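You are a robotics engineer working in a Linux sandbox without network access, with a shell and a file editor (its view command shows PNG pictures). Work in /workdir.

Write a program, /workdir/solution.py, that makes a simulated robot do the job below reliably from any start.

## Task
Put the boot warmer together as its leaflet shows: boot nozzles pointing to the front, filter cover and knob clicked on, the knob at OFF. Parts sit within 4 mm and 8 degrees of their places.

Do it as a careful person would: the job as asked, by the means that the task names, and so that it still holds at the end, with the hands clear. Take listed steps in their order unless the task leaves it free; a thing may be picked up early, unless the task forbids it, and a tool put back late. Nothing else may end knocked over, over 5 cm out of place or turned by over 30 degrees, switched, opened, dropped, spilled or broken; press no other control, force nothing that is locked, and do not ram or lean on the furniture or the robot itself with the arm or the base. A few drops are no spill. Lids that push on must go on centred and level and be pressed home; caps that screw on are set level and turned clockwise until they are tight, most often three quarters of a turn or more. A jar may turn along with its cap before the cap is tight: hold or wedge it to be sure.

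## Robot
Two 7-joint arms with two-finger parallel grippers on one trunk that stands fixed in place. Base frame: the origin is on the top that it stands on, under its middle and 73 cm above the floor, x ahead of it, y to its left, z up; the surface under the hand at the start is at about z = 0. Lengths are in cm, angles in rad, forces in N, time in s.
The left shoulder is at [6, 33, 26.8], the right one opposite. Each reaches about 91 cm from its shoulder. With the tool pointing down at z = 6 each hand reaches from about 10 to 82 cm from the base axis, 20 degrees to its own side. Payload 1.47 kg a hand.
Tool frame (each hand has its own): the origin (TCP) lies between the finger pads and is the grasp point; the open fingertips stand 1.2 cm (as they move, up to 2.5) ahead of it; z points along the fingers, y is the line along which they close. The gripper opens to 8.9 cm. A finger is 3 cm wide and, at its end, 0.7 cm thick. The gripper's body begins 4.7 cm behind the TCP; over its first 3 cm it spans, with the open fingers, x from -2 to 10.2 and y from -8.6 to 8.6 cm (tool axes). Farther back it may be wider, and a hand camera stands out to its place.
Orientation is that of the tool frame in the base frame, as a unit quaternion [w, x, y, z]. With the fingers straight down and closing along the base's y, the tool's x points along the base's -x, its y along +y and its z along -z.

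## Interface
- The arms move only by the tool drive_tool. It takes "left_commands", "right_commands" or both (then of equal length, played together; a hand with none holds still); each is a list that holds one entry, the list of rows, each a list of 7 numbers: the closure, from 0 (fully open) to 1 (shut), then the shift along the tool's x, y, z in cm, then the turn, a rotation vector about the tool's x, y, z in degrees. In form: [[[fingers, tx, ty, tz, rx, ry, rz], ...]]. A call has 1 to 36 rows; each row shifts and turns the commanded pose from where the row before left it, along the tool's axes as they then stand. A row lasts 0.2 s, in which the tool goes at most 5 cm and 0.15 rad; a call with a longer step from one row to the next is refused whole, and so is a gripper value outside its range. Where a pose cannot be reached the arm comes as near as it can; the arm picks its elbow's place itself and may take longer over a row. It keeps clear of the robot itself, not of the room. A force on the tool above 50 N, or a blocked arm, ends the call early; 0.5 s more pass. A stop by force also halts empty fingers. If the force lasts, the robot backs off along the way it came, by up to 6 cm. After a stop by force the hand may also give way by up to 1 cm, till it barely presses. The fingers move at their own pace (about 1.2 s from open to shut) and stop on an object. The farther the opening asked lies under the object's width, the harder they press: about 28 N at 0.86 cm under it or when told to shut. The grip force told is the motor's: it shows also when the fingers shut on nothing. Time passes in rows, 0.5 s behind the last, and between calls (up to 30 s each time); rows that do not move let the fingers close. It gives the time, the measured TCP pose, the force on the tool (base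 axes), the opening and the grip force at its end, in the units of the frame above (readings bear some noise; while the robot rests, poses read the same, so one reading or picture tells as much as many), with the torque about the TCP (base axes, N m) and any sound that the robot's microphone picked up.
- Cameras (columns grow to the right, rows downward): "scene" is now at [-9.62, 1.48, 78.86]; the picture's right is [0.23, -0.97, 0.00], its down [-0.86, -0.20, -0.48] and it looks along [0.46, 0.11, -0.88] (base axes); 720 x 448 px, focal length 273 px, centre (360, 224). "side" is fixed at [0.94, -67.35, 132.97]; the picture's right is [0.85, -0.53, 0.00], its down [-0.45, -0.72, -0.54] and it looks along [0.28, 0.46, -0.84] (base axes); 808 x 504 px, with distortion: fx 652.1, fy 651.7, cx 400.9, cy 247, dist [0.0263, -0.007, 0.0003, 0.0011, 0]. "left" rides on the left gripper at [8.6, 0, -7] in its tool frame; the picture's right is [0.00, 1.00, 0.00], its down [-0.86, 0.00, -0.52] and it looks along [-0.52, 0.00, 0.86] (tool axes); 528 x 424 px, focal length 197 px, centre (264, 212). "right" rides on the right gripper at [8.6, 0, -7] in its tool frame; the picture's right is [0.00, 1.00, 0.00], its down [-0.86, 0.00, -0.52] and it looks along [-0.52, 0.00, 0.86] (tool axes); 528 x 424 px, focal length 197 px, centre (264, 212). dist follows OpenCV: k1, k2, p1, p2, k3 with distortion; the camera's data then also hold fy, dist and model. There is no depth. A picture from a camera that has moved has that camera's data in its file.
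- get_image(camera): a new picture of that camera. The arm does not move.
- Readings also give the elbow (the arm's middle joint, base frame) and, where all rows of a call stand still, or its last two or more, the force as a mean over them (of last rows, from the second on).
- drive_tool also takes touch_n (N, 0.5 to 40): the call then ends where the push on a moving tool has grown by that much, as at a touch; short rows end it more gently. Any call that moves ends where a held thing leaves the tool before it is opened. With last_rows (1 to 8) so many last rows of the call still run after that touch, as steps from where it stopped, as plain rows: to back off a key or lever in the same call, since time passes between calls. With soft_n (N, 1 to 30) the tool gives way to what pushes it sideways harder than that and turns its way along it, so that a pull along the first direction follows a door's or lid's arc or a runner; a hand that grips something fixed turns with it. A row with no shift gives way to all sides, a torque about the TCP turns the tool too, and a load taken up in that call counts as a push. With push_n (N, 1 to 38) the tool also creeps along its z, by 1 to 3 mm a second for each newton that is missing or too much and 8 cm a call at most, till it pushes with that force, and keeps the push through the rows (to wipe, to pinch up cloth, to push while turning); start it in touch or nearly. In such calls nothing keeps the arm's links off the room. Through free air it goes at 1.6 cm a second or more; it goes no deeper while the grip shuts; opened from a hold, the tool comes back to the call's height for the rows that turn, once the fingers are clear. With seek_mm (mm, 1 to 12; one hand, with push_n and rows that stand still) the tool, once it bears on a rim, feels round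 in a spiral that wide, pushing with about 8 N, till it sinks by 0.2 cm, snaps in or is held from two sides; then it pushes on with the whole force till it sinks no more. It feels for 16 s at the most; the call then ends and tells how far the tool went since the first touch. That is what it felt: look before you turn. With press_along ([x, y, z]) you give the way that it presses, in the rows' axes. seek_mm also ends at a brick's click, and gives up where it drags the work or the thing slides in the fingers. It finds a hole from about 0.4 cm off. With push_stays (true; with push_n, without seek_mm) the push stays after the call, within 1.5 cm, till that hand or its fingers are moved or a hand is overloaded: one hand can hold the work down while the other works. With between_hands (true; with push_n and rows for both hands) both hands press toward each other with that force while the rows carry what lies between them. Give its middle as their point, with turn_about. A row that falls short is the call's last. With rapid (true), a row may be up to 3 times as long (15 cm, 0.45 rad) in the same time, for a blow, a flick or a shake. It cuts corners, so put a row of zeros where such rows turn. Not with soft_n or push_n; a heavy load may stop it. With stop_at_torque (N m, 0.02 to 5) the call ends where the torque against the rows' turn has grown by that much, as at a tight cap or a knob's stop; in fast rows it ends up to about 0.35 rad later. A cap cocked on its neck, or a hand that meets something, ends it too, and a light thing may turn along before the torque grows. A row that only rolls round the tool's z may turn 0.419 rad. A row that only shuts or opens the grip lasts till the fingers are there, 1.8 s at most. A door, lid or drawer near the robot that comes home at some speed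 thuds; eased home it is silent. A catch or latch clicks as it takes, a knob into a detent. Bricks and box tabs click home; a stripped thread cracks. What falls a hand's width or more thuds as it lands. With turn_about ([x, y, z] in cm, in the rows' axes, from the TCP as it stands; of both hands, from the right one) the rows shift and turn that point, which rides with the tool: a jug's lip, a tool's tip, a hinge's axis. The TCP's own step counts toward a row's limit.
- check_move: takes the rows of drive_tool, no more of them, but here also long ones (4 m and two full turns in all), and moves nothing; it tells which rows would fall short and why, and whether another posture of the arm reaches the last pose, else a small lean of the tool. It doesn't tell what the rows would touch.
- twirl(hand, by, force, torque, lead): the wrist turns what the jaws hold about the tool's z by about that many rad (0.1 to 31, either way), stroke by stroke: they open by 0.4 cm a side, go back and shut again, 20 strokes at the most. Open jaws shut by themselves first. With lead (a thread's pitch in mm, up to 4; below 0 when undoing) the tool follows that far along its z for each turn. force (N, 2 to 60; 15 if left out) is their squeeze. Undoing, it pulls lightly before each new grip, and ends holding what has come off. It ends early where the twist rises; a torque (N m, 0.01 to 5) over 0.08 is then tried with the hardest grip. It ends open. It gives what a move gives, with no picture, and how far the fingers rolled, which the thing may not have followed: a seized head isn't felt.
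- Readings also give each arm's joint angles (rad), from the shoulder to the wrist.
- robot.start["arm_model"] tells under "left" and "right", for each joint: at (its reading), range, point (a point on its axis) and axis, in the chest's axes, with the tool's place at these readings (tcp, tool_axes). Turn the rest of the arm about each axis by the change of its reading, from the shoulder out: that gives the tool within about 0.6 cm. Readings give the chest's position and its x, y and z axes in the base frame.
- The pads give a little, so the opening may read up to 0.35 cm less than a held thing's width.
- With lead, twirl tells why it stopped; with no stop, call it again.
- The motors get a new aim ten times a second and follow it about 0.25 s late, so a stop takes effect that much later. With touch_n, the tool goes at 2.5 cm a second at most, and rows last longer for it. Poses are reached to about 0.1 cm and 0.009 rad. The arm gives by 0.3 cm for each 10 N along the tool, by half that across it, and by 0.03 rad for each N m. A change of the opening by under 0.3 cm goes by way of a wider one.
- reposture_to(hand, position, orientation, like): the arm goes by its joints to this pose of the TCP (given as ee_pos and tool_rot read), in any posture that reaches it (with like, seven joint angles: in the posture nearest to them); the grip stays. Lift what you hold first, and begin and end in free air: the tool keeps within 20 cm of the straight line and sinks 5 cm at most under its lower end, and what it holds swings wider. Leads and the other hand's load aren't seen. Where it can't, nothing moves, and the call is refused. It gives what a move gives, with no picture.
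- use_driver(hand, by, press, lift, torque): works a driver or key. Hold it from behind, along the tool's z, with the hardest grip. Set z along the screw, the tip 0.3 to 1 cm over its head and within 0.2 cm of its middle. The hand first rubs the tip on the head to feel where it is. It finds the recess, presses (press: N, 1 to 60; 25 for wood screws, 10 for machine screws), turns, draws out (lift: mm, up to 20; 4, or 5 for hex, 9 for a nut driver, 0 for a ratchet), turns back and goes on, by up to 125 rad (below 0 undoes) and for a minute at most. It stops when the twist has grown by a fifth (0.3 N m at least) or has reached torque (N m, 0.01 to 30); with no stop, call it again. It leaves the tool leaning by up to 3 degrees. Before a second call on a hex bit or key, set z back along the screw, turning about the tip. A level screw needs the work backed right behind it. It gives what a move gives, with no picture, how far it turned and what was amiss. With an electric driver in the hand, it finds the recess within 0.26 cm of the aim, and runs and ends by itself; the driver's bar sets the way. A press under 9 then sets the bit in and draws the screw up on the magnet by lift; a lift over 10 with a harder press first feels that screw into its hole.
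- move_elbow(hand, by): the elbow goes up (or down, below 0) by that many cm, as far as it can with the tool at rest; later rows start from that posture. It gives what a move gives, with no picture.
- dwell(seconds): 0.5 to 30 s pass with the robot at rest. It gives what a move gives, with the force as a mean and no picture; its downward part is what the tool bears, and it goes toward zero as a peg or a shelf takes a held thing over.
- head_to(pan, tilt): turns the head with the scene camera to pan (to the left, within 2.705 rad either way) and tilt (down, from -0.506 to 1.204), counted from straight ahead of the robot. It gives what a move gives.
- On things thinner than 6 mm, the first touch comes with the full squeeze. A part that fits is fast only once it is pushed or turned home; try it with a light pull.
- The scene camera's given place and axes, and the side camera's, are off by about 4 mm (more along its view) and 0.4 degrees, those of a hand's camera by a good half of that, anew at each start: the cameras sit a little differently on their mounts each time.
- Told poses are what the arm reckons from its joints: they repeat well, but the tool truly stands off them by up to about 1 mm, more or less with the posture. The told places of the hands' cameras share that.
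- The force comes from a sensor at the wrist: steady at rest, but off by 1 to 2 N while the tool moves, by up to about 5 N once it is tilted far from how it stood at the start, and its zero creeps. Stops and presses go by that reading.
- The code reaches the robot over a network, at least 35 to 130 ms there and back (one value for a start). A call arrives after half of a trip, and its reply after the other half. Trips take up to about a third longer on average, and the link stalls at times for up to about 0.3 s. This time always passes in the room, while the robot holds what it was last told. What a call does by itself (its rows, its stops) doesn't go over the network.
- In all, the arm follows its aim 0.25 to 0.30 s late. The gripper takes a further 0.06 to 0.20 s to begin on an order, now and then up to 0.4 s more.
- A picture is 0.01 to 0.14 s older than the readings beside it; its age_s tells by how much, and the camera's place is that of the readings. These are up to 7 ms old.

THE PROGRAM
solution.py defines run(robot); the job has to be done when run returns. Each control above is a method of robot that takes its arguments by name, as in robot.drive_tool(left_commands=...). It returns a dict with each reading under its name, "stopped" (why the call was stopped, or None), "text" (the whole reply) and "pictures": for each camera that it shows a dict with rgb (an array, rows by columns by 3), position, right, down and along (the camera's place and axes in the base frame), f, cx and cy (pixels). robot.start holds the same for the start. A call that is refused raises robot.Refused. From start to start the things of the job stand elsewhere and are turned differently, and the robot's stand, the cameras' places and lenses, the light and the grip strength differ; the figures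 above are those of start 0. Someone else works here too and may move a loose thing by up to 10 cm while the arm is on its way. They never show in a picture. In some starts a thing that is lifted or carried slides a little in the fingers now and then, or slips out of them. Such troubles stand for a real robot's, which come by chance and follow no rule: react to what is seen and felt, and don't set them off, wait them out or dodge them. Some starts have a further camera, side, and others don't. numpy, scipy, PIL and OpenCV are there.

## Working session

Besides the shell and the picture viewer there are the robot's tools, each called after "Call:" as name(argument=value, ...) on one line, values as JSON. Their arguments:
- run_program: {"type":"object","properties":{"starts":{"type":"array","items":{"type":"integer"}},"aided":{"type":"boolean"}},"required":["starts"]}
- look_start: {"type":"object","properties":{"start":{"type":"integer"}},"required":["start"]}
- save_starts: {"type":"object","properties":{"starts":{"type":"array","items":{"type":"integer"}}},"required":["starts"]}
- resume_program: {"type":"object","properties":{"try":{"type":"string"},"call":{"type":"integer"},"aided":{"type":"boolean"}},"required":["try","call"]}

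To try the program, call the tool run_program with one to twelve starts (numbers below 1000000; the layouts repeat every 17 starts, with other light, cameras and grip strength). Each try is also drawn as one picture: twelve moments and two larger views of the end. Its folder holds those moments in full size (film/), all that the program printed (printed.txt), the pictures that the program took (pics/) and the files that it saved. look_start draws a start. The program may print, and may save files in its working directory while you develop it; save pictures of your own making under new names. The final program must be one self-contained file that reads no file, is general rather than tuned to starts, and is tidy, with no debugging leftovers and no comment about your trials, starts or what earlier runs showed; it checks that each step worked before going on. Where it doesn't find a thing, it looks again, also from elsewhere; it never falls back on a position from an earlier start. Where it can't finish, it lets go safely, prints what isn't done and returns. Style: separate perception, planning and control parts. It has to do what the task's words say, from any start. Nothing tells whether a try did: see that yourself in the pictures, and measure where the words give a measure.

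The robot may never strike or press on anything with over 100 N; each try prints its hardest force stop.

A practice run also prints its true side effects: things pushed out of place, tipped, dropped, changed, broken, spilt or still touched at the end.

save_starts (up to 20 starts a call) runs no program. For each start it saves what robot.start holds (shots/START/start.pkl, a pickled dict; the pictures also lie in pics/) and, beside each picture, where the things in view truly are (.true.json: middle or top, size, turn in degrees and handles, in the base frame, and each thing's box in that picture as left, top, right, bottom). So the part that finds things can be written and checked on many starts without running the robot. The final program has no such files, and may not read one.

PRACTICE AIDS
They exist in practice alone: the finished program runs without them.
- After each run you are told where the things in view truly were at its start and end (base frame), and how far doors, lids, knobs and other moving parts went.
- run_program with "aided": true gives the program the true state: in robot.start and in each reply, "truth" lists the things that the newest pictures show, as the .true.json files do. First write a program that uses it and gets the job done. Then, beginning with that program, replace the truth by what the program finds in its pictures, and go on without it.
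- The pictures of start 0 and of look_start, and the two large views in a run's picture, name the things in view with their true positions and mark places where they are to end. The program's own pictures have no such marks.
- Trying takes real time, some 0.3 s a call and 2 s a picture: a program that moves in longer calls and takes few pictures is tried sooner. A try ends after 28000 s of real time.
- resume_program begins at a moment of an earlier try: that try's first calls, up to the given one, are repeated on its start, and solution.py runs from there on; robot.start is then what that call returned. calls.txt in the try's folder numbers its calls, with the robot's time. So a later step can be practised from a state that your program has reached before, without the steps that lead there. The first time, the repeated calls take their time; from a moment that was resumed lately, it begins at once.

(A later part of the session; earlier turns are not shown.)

View /workdir/pics/a.png

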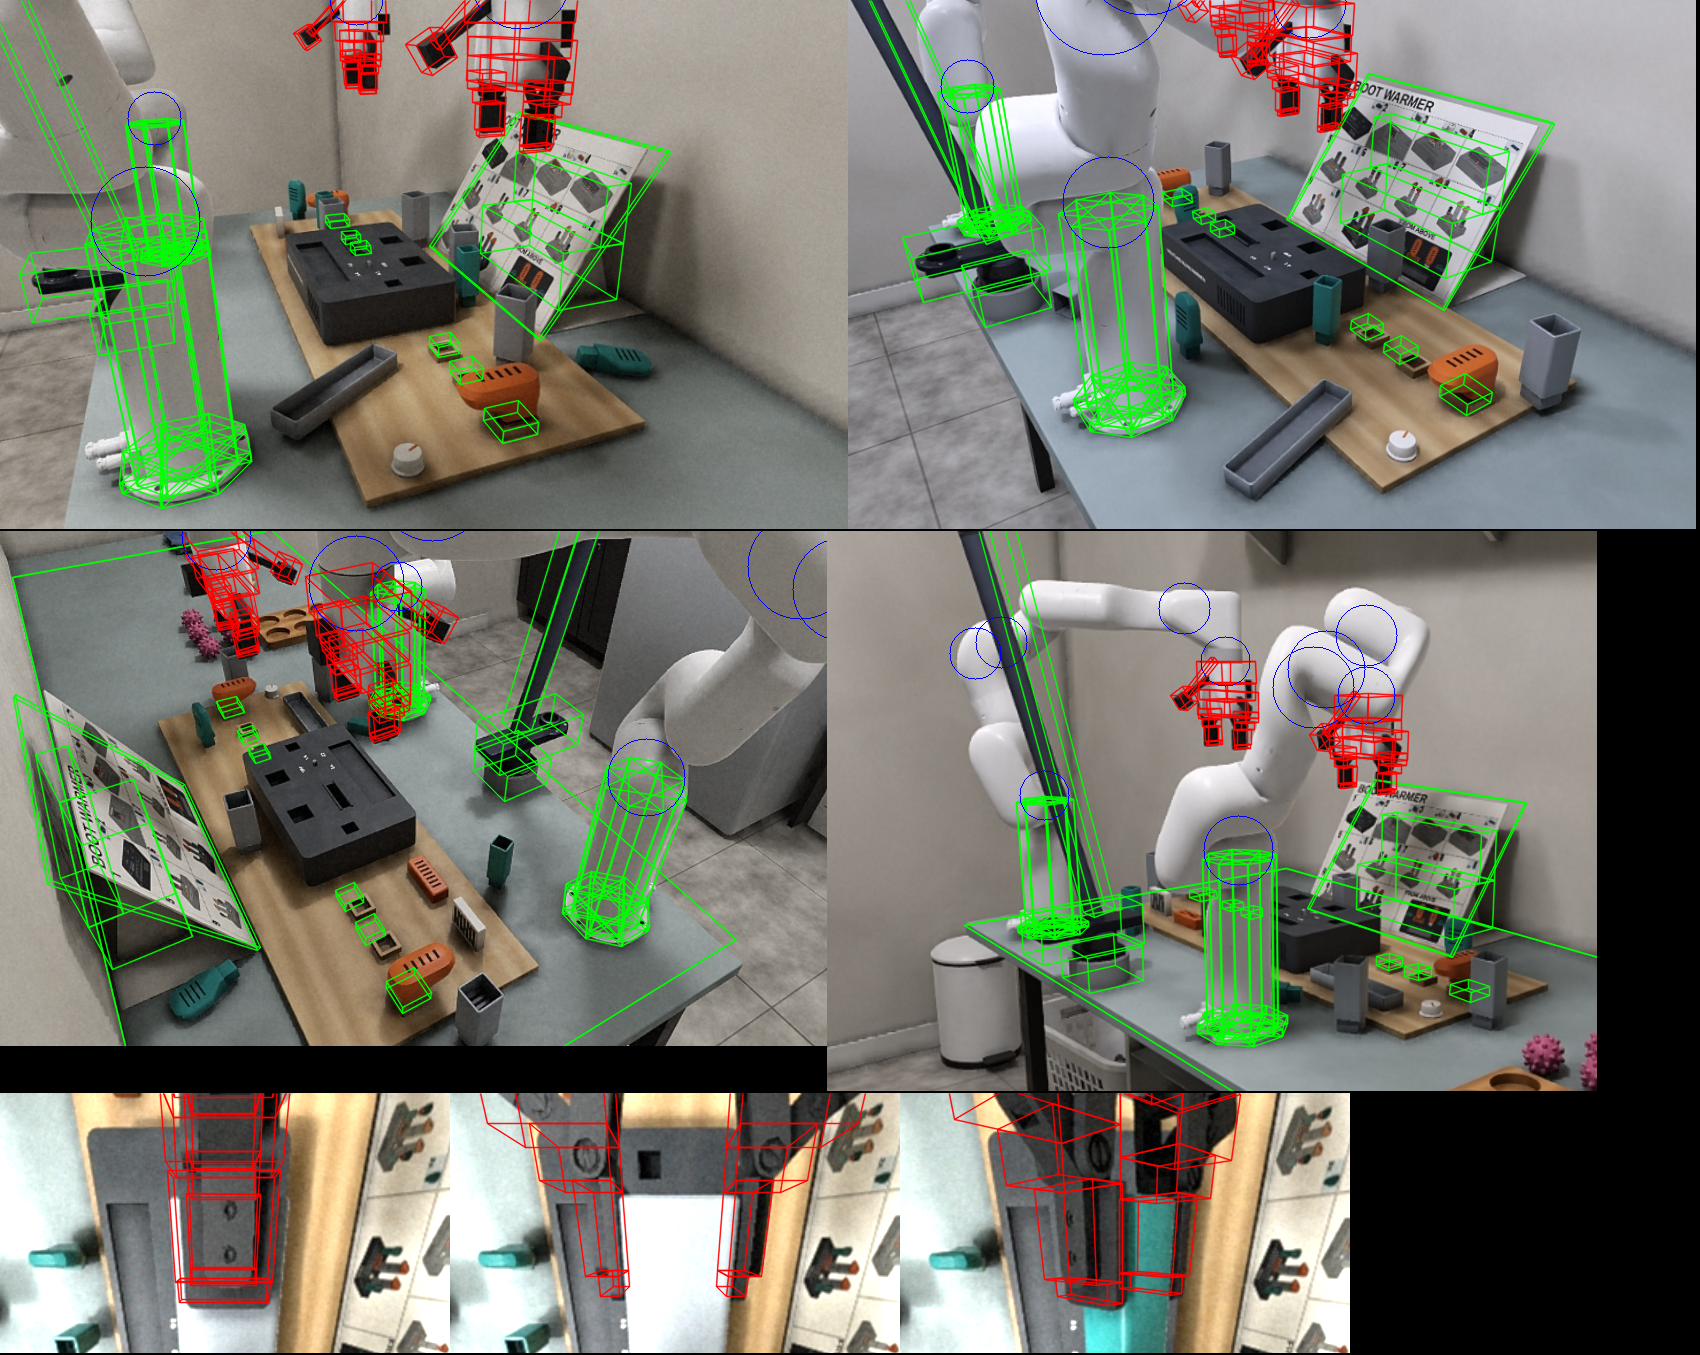

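```bash
cd /workdir; ls; ls src dev runs; cat src/s00_geometry.py
```

```text
dev
pics
runs
shots
showtruth.py
showtruth2.py
solution.py
src
start0
dev:
E_left0.pkl
chk_models.py
fitcore.py
kin.py
leaf.py
measure_base.py
measure_parts.py
measure_pin.py
mini.py
mont.py
rect.py

runs:
002_start4
003_start0
004_start0
005_start0
006_start0

src:
s00_geometry.py
s10_models.py
"""Puts the boot warmer together in the order of its leaflet.

The file has five parts: geometry and models, perception, planning, control, and the job itself.
Lengths are in cm and forces in N. A pose is a 4 x 4 matrix in the robot's base frame.
"""
import itertools
from dataclasses import dataclass, field

import cv2
import numpy as np
from scipy import ndimage
from scipy.spatial import ConvexHull
from scipy.spatial.transform import Rotation

# ======================================================================================
# Geometry
# ======================================================================================

X, Y, Z = np.eye(3)
HANDS = ("left", "right")


def pose(rotation=None, position=(0, 0, 0)):
    T = np.eye(4)
    if rotation is not None:
        T[:3, :3] = rotation
    T[:3, 3] = position
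    return T


def shift(x=0.0, y=0.0, z=0.0):
    return pose(None, (x, y, z))


def turn(axis, degrees):
    return pose(Rotation.from_rotvec(np.asarray(axis, float) * np.radians(degrees)).as_matrix())


def inverse(T):
    return pose(T[:3, :3].T, -T[:3, :3].T @ T[:3, 3])


def apply(T, points):
    return np.asarray(points, float) @ T[:3, :3].T + T[:3, 3]


def unit(v):
    return v / (np.linalg.norm(v, axis=-1, keepdims=True) + 1e-12)


def heading(direction):
    return np.degrees(np.arctan2(direction[1], direction[0]))


def rotation_vector(R):
    return Rotation.from_matrix(R).as_rotvec()


def nudge(T, twist, pivot):
    """T moved by twist[:3] and turned by the rotation vector twist[3:] about the pivot."""
    R = Rotation.from_rotvec(twist[3:]).as_matrix()
    return pose(R, pivot + twist[:3] - R @ pivot) @ T


def twist_between(A, B, point=(0, 0, 0)):
    """The twist that takes pose A to pose B, measured at a point that rides with them."""
    return np.r_[apply(B, point) - apply(A, point), rotation_vector(B[:3, :3] @ A[:3, :3].T)]


def separation(A, B, point=(0, 0, 0)):
    """How far two poses lie apart, in cm and degrees."""
    twist = twist_between(A, B, point)
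    return np.linalg.norm(twist[:3]), np.degrees(np.linalg.norm(twist[3:]))


def between(A, B, share):
    return nudge(A, share * twist_between(A, B), A[:3, 3])


def aligned(T, direction, target, pivot):
    """T turned about a point of its own by the least angle that lays one of its directions on the target."""
    now = T[:3, :3] @ direction
    axis = np.cross(now, target)
    angle = np.arctan2(np.linalg.norm(axis), now @ target)
    return nudge(T, np.r_[0, 0, 0, unit(axis) * angle], apply(T, pivot))


DOWN = turn(Y, 180)


class Boxes:
    """Oriented boxes, for tests of distance and of the line of sight."""

    def __init__(self, poses=(), halves=()):
        self.poses = np.array(poses, float).reshape(-1, 4, 4)
        self.halves = np.array(halves, float).reshape(-1, 3)

    @classmethod
    def spanning(cls, *spans):
        """Boxes along the axes, each given as (x0, x1, y0, y1, z0, z1)."""
        spans = np.array(spans, float).reshape(-1, 3, 2)
        return cls([pose(None, s.mean(1)) for s in spans], np.abs(spans[:, :, 1] - spans[:, :, 0]) / 2)

    def __add__(self, other):
        return Boxes(np.concatenate([self.poses, other.poses]), np.concatenate([self.halves, other.halves]))

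    def __len__(self):
        return len(self.halves)

    def at(self, T):
        return Boxes(T @ self.poses, self.halves)

    def grown(self, by):
        return Boxes(self.poses, np.maximum(self.halves + by, 0.01))

    def _local(self, points):
        return (points[None] - self.poses[:, None, :3, 3]) @ self.poses[:, :3, :3]

    def distances(self, points):
        """Signed distances, boxes by points."""
        over = np.abs(self._local(points)) - self.halves[:, None]
        outside = np.maximum(over, 0)
        return np.sqrt(np.einsum("bpk,bpk->bp", outside, outside)) + np.minimum(over.max(2), 0)

    def distance(self, points):
        """The signed distance from each point to the nearest box."""
        return self.distances(points).min(0) if len(self) else np.full(len(points), np.inf)

    def near(self, point, radius):
        keep = self.distances(np.asarray(point, float)[None])[:, 0] < radius
        return Boxes(self.poses[keep], self.halves[keep])

    def hide(self, eye, points):
        """Which points are hidden from the eye."""
        if not len(self) or not len(points):
            return np.zeros(len(points), bool)
        origin = self._local(eye[None])
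        ray = self._local(points) - origin
        ray[np.abs(ray) < 1e-9] = 1e-9
        a, b = (-self.halves[:, None] - origin) / ray, (self.halves[:, None] - origin) / ray
        enter, leave = np.minimum(a, b).max(2), np.maximum(a, b).min(2)
        return ((enter < leave) & (enter < 1) & (enter > 0)).any(0)

    def corners(self):
        signs = np.array(list(itertools.product((-1, 1), repeat=3)))
        return (signs * self.halves[:, None]) @ self.poses[:, :3, :3].transpose(0, 2, 1) + self.poses[:, None, :3, 3]

    def surface(self, spacing):
        """Points spread over the faces."""
        points = []
        for T, half in zip(self.poses, self.halves):
            ticks = [np.linspace(-1, 1, int(np.ceil(2 * h / spacing)) + 1) for h in half]
            grid = np.stack(np.meshgrid(*ticks), -1).reshape(-1, 3)
            points.append(apply(T, grid[np.abs(grid).max(1) > 0.999] * half))
        return np.concatenate(points)


class Shape:
    """A skin over a stack of rounded rectangles, with dark patches on it.

    A ring is (z, half length in x, half length in y, corner radius, offset in x). The rings listed in
    creases show as lines from inside the outline too. A patch is (middle, half side u, half side v),
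    and faces along u x v.
    """

    def __init__(self, rings, creases=(), patches=(), steps=3):
        loops = [self._ring(steps, *ring) for ring in rings]
        n = len(loops[0])
        self.vertices = np.concatenate(loops + [[loops[0].mean(0), loops[-1].mean(0)]])
        last, faces = n * (len(loops) - 1), []
        for i in range(n):
            j = (i + 1) % n
            faces += [(last + n, j, i), (last + n + 1, last + i, last + j)]
            for k in range(0, last, n):
                faces += [(k + i, k + j, k + n + j), (k + i, k + n + j, k + n + i)]
        self.faces = np.array(faces)
        a, b, c = self.vertices[self.faces].transpose(1, 0, 2)
        self.normals = unit(np.cross(b - a, c - a))
        sides = {}
        for f, face in enumerate(faces):
            for i, j in zip(face, face[1:] + face[:1]):
                sides.setdefault((min(i, j), max(i, j)), [0, 0])[i > j] = f
        edges, pairs = np.array(list(sides)), np.array(list(sides.values()))
        ends, normals = self.vertices[edges], self.normals[pairs]
        bend = np.einsum("ij,ij->i", np.cross(normals[:, 0], normals[:, 1]), unit(ends[:, 1] - ends[:, 0]))
        convex = bend > 1e-3
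        self.edges, self.edge_normals = ends[convex], normals[convex]
        self.is_crease = ((edges[:, 0] // n == edges[:, 1] // n) & np.isin(edges[:, 0] // n, creases))[convex]
        outlines = [np.array(m) + np.array([[-1, -1], [1, -1], [1, 1], [-1, 1]]) @ np.array([u, v], float)
                    for m, u, v in patches]
        self.marks = np.array([(o[i], o[(i + 1) % 4]) for o in outlines for i in range(4)]).reshape(-1, 2, 3)
        self.mark_normals = np.array([unit(np.cross(u, v)) for _, u, v in patches for _ in range(4)]).reshape(-1, 3)
        self.middle = (self.vertices.min(0) + self.vertices.max(0)) / 2

    @staticmethod
    def _ring(steps, z, a, b, r, offset=0.0):
        angles = np.radians(np.linspace(0, 90, steps))
        points = []
        for k, (sx, sy) in enumerate(((1, 1), (-1, 1), (-1, -1), (1, -1))):
            for t in angles + k * np.pi / 2:
                points.append((offset + sx * (a - r + 1e-3) + r * np.cos(t), sy * (b - r + 1e-3) + r * np.sin(t), z))
        return np.array(points)
```

```bash
cd /workdir; cat src/s10_models.py; cat dev/fitcore.py
```

```text
# ======================================================================================
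# Models: the parts, the base, the things around them, and the hand
# ======================================================================================

PLUG = 2.2  # length of every square plug
BASE_TOP = 7.0
BOARD_TOP = 1.2


@dataclass
class Kind:
    """A kind of part. Its frame has the origin at the foot, and the base's axes once it is fitted.

    A grip is (closing axis, width, points of the part that may lie between the pads).
    """
    name: str
    colour: str
    shape: Shape
    boxes: Boxes
    symmetries: list
    grips: list
    mass_centre: tuple
    skin: np.ndarray = field(init=False)
    rests: list = field(init=False)

    def __post_init__(self):
        self.skin = self.boxes.surface(0.9)
        self.rests = self._resting_poses()

    def _resting_poses(self):
        """The poses in which the part can lie on level ground, its middle over the origin."""
        vertices, rests = self.shape.vertices, []
        hull = ConvexHull(vertices)
        planes = hull.equations[np.unique(hull.equations.round(2), axis=0, return_index=True)[1]]
        for plane in sorted(planes, key=lambda p: p[2]):
            down = plane[:3]
            T = turn(X, 180) if down[2] > 0.999 else aligned(pose(), down, -Z, (0, 0, 0))
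            foot = apply(T, vertices[vertices @ down + plane[3] > -0.06])[:, :2]
            margin = -(ConvexHull(foot, qhull_options="QJ").equations @ [*apply(T, self.mass_centre)[:2], 1]).max()
            known = any((R @ S)[2, :3] @ -down > 0.95 for R in rests for S in self.symmetries)
            if margin > 0.15 and not known:
                x, y, _ = apply(T, self.shape.middle)
                rests.append(shift(-x, -y, -apply(T, vertices)[:, 2].min()) @ T)
        return rests


def row_of(count, pitch, along, middle, u, v):
    return [(np.array(middle) + along * pitch * (i - (count - 1) / 2), u, v) for i in range(count)]


def plug_rings(half):
    return [(0, half - 0.08, half - 0.08, 0.12), (0.15, half, half, 0.12), (PLUG, half, half, 0.12)]


def spins(count):
    return [turn(Z, 360 * k / count) for k in range(count)]


def tube(name, colour, half, plug, length):
    mouth = plug + 0.16
    shape = Shape(plug_rings(plug) + [(PLUG, half, half, 0.36), (length, half, half, 0.36),
                                      (length, mouth, mouth, 0.05), (length - PLUG, mouth, mouth, 0.05)],
                  creases=(3, 5))
    points = [(0, 0, length - depth) for depth in (1.6, 2.6, 3.8, 5.0, 6.2)]
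    return Kind(name, colour, shape,
                Boxes.spanning((-half, half, -half, half, PLUG, length), (-plug, plug, -plug, plug, 0, PLUG)),
                spins(4), [(X, 2 * half, points), (Y, 2 * half, points)], (0, 0, length / 2))


BOOT_TUBE = tube("boot tube", "grey", 2.1, 1.69, 10.8)
GLOVE_TUBE = tube("glove tube", "teal", 1.5, 1.1, 9.6)
PADDLE = Kind(
    "glove paddle", "teal",
    Shape(plug_rings(1.1) + [(PLUG, 1.5, 1.5, 0.3), (2.75, 1.5, 1.5, 0.3), (4.8, 0.9, 2.6, 0.85),
                             (8.0, 0.9, 2.6, 0.85), (9.0, 0.8, 2.1, 0.75), (9.5, 0.52, 1.07, 0.45)],
          creases=(3,), steps=4,
          patches=[p for s in (1, -1) for p in row_of(4, 0.8, Z, (s * 0.91, 0, 6.4), (0, s * 1.4, 0), (0, 0, 0.16))]),
    Boxes.spanning((-0.9, 0.9, -2.6, 2.6, 4.2, 8.7), (-0.8, 0.8, -1.8, 1.8, 8.7, 9.5),
                   (-1.4, 1.4, -1.7, 1.7, PLUG, 4.2), (-1.1, 1.1, -1.1, 1.1, 0, PLUG)),
    spins(2),
    [(X, 1.8, [(0, y, z) for z in (7.6, 6.6) for y in (0, 0.8, -0.8)]), (Y, 5.2, [(0, 0, 7.2), (0, 0, 6.2)]),
     (X, 2.2, [(0, 0, 0.6)]), (Y, 2.2, [(0, 0, 0.6)])],
    (0, 0, 4.9))
NOZZLE = Kind(
    "boot nozzle", "orange",
    Shape(plug_rings(1.69) + [(PLUG, 2.1, 2.1, 0.3), (3.46, 2.1, 2.1, 0.3), (4.6, 4.46, 2.3, 2.2, -1.6),
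                              (5.72, 4.7, 2.3, 2.25, -1.95), (6.52, 4.44, 2.06, 2.0, -1.78),
                              (7.0, 3.3, 1.22, 1.1, -1.83)],
          creases=(3,), steps=5, patches=row_of(5, 1.1, X, (-1.84, 0, 7.01), (0.2, 0, 0), (0, 0.7, 0))),
    Boxes.spanning((-5.2, 2.0, -2.3, 2.3, 4.1, 7.0), (-6.6, 2.8, -1.5, 1.5, 4.4, 6.7),
                   (-2.1, 2.1, -2.1, 2.1, PLUG, 4.1), (-1.7, 1.7, -1.7, 1.7, 0, PLUG)),
    spins(1),
    [(Y, 4.6, [(-0.6, 0, 5.4), (-1.8, 0, 5.4), (-3.0, 0, 5.4), (-0.4, 0, 4.4)]), (Z, 7.0, [(-0.3, 0, 3.5)])],
    (-1.0, 0, 4.1))
FILTER = Kind(
    "air filter", "white",
    Shape([(0, 0.7, 3.3, 0.07), (5, 0.7, 3.3, 0.07)], creases=(0, 1),
          patches=[p for s in (1, -1) for p in row_of(7, 0.8, Y, (s * 0.71, 0, 2.5), (0, s * 0.28, 0), (0, 0, 1.9))]),
    Boxes.spanning((-0.7, 0.7, -3.3, 3.3, 0, 5)),
    spins(2) + [shift(z=5) @ turn(axis, 180) for axis in (X, Y)],
    [(X, 1.4, [(0, y, z) for z in (4.55, 0.45) for y in (0, 1.5, -1.5)] + [(0, y, 2.5) for y in (2.3, -2.3)]),
     (Y, 6.6, [(0, 0, z) for z in (4.4, 2.5, 0.6)]), (Z, 5.0, [(0, y, 2.5) for y in (0, 2, -2)])],
    (0, 0, 2.5))
COVER = Kind(
    "filter cover", "orange",
    Shape([(1.9, 1.12, 3.8, 0.02), (0, 1.12, 3.8, 0.02), (0, 1.5, 4.1, 0.28), (2.0, 1.5, 4.1, 0.28),
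           (2.2, 1.3, 3.9, 0.15)],
          creases=(1, 2), patches=row_of(7, 0.9, Y, (0, 0, 2.21), (0.8, 0, 0), (0, 0.2, 0))),
    Boxes.spanning((-1.5, 1.5, -4.1, 4.1, 0, 2.2)),
    spins(2),
    [(X, 3.0, [(0, y, 1.3) for y in (0, 1.5, -1.5, 3, -3)]), (Y, 8.2, [(0, 0, 1.3)]),
     (Z, 2.2, [(0, y, 1.1) for y in (0, 3, -3)])],
    (0, 0, 1.3))
KNOB = Kind(
    "timer knob", "white",
    Shape([(z, r, r, r) for z, r in ((1.2, 0.4), (0, 0.4), (0, 1.55), (0.28, 1.55), (0.36, 1.33), (1.87, 1.29))],
          creases=(1, 5), steps=5),
    Boxes([turn(Z, a) @ shift(z=0.95) for a in (0, 45, 90, 135)], [(1.45, 0.6, 0.95)] * 4),
    spins(24),
    [(turn(Z, a)[:3, 0], 3.1, [(0, 0, 1.1)]) for a in range(0, 180, 15)],
    (0, 0, 0.9))
TROUGH = Kind(
    "drip trough", "grey",
    Shape([(0, 2.17, 8.97, 0.4), (2.4, 2.2, 9.0, 0.4), (2.4, 1.93, 8.73, 0.2), (0.3, 1.9, 8.7, 0.2)], creases=(2,)),
    Boxes.spanning((-2.2, 2.2, -9, 9, 0, 2.4)),
    spins(2),
    [(X, 4.4, [(0, y, 1.7) for y in (0, 2, -2, 4, -4, 6.5, -6.5)]), (Z, 2.4, [(0, y, 1.2) for y in (0, 4, -4)])],
    (0, 0, 1.0))
STOCK = [(NOZZLE, 2), (COVER, 1), (PADDLE, 2), (GLOVE_TUBE, 2), (FILTER, 1), (KNOB, 1), (TROUGH, 1), (BOOT_TUBE, 4)]

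# The base's frame lies under its middle: x toward its back, y to the left as seen from its front.
BOOT_SOCKETS = [(6.6, 5.2), (6.6, -5.2)]
GLOVE_SOCKETS = [(1.0, 12.2), (1.0, -12.2)]
FILTER_SLOT, KNOB_PIN, TROUGH_RECESS = (-0.5, 4.2), (-0.5, -5.2), (-6.8, 0.0)
BASE = Shape([(0, 10, 15, 1.2), (BASE_TOP, 10, 15, 1.2)], creases=(1,), steps=4,
             patches=[((*at, BASE_TOP), (a, 0, 0), (0, b, 0)) for at, a, b in
                      [(s, 1.74, 1.74) for s in BOOT_SOCKETS] + [(s, 1.14, 1.14) for s in GLOVE_SOCKETS]
                      + [(TROUGH_RECESS, 2.29, 9.09)]])
BASE_BOXES = Boxes.spanning((-10, 10, -15, 15, 0, BASE_TOP))
BASE_FITTINGS = Boxes.spanning((-1.6, 0.6, 0.5, 7.9, 7, 7.4), (-0.9, -0.1, -5.6, -4.8, 7, 8.1))

BOARD = Shape([(0, 16.5, 44, 0.05), (BOARD_TOP, 16.5, 44, 0.05)])
BOARD_BOXES = Boxes.spanning((-16.5, 16.5, -44, 44, 0, BOARD_TOP))
CRADLES = Boxes([shift(2.1, s * y, 2.0) for s in (1, -1) for y in (20.5, 27.5, 39.0)],
                [(h, h, 0.8) for _ in range(2) for h in (1.6, 1.6, 2.2)])

# The leaflet is a panel that leans back on a stand. Its frame lies under the panel's lower edge.
LEAFLET_PANEL = turn(Y, 36.0)
LEAFLET = Shape([(0, 0.1, 21, 0.02), (32.7, 0.1, 21, 0.02)], creases=(1,))
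LEAFLET_BOXES = (Boxes.spanning((-0.1, 0.5, -21, 21, 0, 32.7)).at(LEAFLET_PANEL)
                 + Boxes.spanning((8, 19.5, -14, 14, 0, 10), (15, 19.5, -14, 14, 10, 20)))

# The robot's own fixed parts: the columns of the arms and the camera mast between them.
COLUMNS = Boxes([shift(6, y, z) @ turn(Z, a) for y in (33, -33) for z in (13, 0.6) for a in (0, 45, 90, 135)],
                [half for _ in range(2) for half in [(4.9, 2.1, 13)] * 4 + [(6.3, 2.6, 0.6)] * 4])
MAST = (Boxes.spanning((-5, 5, -5, 5, 0, 6), (-12, 6, -4, 4, 6, 13))
        + Boxes.spanning((-2, 2, -2, 2, 0, 75)).at(shift(z=12) @ turn(Y, -12)))

OPEN_GAP = 8.89
CAMERA_MOUNT = pose(Rotation.from_matrix(np.array([[0, 1, 0], [-0.8557, 0, -0.5175], [-0.5175, 0, 0.8557]]).T)
                    .as_matrix(), (8.6, 0, -7))


def fingertip(gap):
    """How far the fingertips stand ahead of the TCP; the fingers swing on links 5.5 cm long."""
    return np.sqrt(5.5 ** 2 - (gap / 2 - 0.9) ** 2) - 3.0


def finger_boxes(gap):
    tip, g = fingertip(gap), gap / 2
    steps = [(1.6, 0.75, 0.7, 0), (1.6, 1.25, 3.6, 0.7), (1.5, 2.4, 5.0, 3.6), (1.5, 3.7, 7.0, 5.0)]
    return Boxes.spanning(*[(-half, half, s * g, s * (g + thick), tip - a, tip - b)
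                            for s in (1, -1) for half, thick, a, b in steps])


def palm_boxes(gap):
    wide = max(gap / 2 + 3.9, 5.0)
    return (Boxes.spanning((-1.5, 1.5, -wide, wide, -9.5, -4.7), (-2.1, 2.1, -4, 4, -7.7, -4.7),
                           (-3.2, 3.2, -5, 5, -11, -7.7), (-3.9, 3.9, -4.3, 4.3, -15, -11))
            + Boxes.spanning((-1.5, 1.5, -1.5, 1.5, -3.3, -0.1)).at(CAMERA_MOUNT)
            + Boxes.spanning((-0.6, 0.6, -0.6, 0.6, 0, 9)).at(shift(9, 0, -9) @ turn(Y, -135)))


def hand_boxes(gap):
    return finger_boxes(gap) + palm_boxes(gap)

HAND_MOUNT = pose(np.array([[0, 1, 0], [-0.8557, 0, -0.5175], [-0.5175, 0, 0.8557]]).T, (8.6, 0, -7))
class View:
    def __init__(s,p):
        s.told=pose(Rotation.from_matrix(np.array([p['right'],p['down'],p['along']]).T).as_matrix(),p['position'])
        s.camera=s.told.copy(); s.f=p['f']; s.c=np.array([p['cx'],p['cy']])-0.5; s.rgb=p['rgb']
        s.image=cv2.GaussianBlur(p['rgb'].astype(np.float32),(0,0),0.6)
    @property
    def eye(s): return s.camera[:3,3]
    def project(s,P):
        L=(P-s.eye)@s.camera[:3,:3]; return L[...,:2]/np.maximum(L[...,2:],0.1)*s.f+s.c,L[...,2]
def contour(shape,T,view,spacing=3.):
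    eye=apply(inverse(T),view.eye)
    facing=np.einsum('ekj,ej->ek',shape.edge_normals,eye-shape.edges[:,0])>0
    rim=facing[:,0]!=facing[:,1]; use=rim|(shape.is_crease&facing[:,0])
    seg=np.where(facing[:,0,None,None],shape.edges,shape.edges[:,::-1])[use]
    kind=np.where(rim[use],0,1)
    seen=np.einsum('ij,ij->i',shape.mark_normals,unit(eye-shape.marks[:,0]))>0.25
    seg=np.concatenate([seg,shape.marks[seen]]); kind=np.r_[kind,np.full(seen.sum(),2)]
    uv,_=view.project(apply(T,seg)); d=uv[:,1]-uv[:,0]; ln=np.linalg.norm(d,axis=1)
    cnt=np.where(ln>1.5,np.clip(ln/spacing,1,60),0).astype(int)
    idx=np.repeat(np.arange(len(seg)),cnt); t=(np.arange(len(idx))-np.repeat(np.cumsum(cnt)-cnt,cnt)+0.5)/cnt[idx]
    return seg,kind,idx,t,unit(d)[idx]
def self_hidden(shape,T,view,P):
    eye=apply(inverse(T),view.eye); tri=shape.vertices[shape.faces]
    h=np.einsum('ij,ij->i',shape.normals,eye-tri[:,0]); fr=h>0
    tri=tri[fr]-eye; ray=P-eye
    ins=np.ones((len(P),len(tri)),bool)
    for i in range(3): ins&=ray@np.cross(tri[:,i],tri[:,(i+1)%3]).T<0
    return (ins&((P@shape.normals[fr].T-np.einsum('ij,ij->i',shape.normals[fr],tri[:,0]+eye))<-0.03)).any(1)
def measure(shape,T,view,reach,occ=None):
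    seg,kind,idx,t,tan=contour(shape,T,view)
    P=seg[idx,0]+t[:,None]*(seg[idx,1]-seg[idx,0]); W=apply(T,P); uv,z=view.project(W)
    H,Wd=view.image.shape[:2]
    ok=~self_hidden(shape,T,view,P)&(uv[:,0]>4)&(uv[:,0]<Wd-5)&(uv[:,1]>4)&(uv[:,1]<H-5)&(z>1)
    if occ is not None: ok&=~occ.hide(view.eye,W)
    nrm=np.stack([-tan[:,1],tan[:,0]],1)
    s=np.arange(-reach-1,reach+1.01,0.5)
    m=(uv[:,None]+s[None,:,None]*nrm[:,None]).astype(np.float32)
    if len(m)==0: return None
    prof=sum(cv2.remap(view.image,m+(k*tan[:,None]).astype(np.float32),None,cv2.INTER_LINEAR,borderMode=cv2.BORDER_REPLICATE) for k in(-1,0,1))/3
    g=prof[:,2:]-prof[:,:-2]; mag=np.linalg.norm(g,axis=2)
    k=kind[idx]; mag=np.where((k==2)[:,None],np.maximum(g.sum(2),0)/1.7,mag)
    ss=s[1:-1]; peak=(mag[:,1:-1]>=mag[:,:-2])&(mag[:,1:-1]>mag[:,2:])
    sc=np.where(peak,mag[:,1:-1]*np.exp(-0.5*(ss[1:-1]/reach)**2),0); j=sc.argmax(1)+1; r=np.arange(len(j))
    a,b,c=mag[r,j-1],mag[r,j],mag[r,j+1]; off=ss[j]+0.25*(a-c)/np.minimum(a-2*b+c,-1e-6)
    found=ok&(sc.max(1)>4)
    return dict(P=P,uv=uv,nrm=nrm,off=off,ok=ok,found=found,kind=k,idx=idx,t=t,seg=seg,mag=b)
def draw(view,items,box=None,sc=4,gain=1.):
    im=cv2.resize(np.clip(view.rgb[:,:,::-1]*gain,0,255).astype(np.uint8),None,fx=sc,fy=sc,interpolation=cv2.INTER_CUBIC); pts=[]
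    for shape,T,occ in items:
        m=measure(shape,T,view,2,occ)
        if m is None: continue
        for u,k in zip(m['uv'][m['ok']],m['kind'][m['ok']]):
            cv2.circle(im,tuple(int(round(v*4)) for v in (u+0.5)*sc-0.5),4,[(0,255,0),(255,0,255),(0,255,255)][k],-1,cv2.LINE_AA,2); pts.append(u)
    if box is None and pts:
        pts=np.array(pts); lo=np.maximum(pts.min(0)-8,0); hi=pts.max(0)+8; box=[*lo,*hi]
    if box is not None:
        x0,y0,x1,y1=[int(v*sc) for v in box]; im=im[y0:y1,x0:x1]
    return im
def montage(ims,out,W=1700):
    rows=[];cur=[];w=0
    for i in ims:
        i=i[:,:W]
        if w+i.shape[1]>W: rows.append(cur);cur=[];w=0
        cur.append(i); w+=i.shape[1]
    rows.append(cur); R=[]
    for r in rows:
        H=max(i.shape[0] for i in r); x=np.hstack([cv2.copyMakeBorder(i,0,H-i.shape[0],0,0,0) for i in r]); R.append(cv2.copyMakeBorder(x,0,2,0,W-x.shape[1],0))
    cv2.imwrite(out,np.vstack(R))
```

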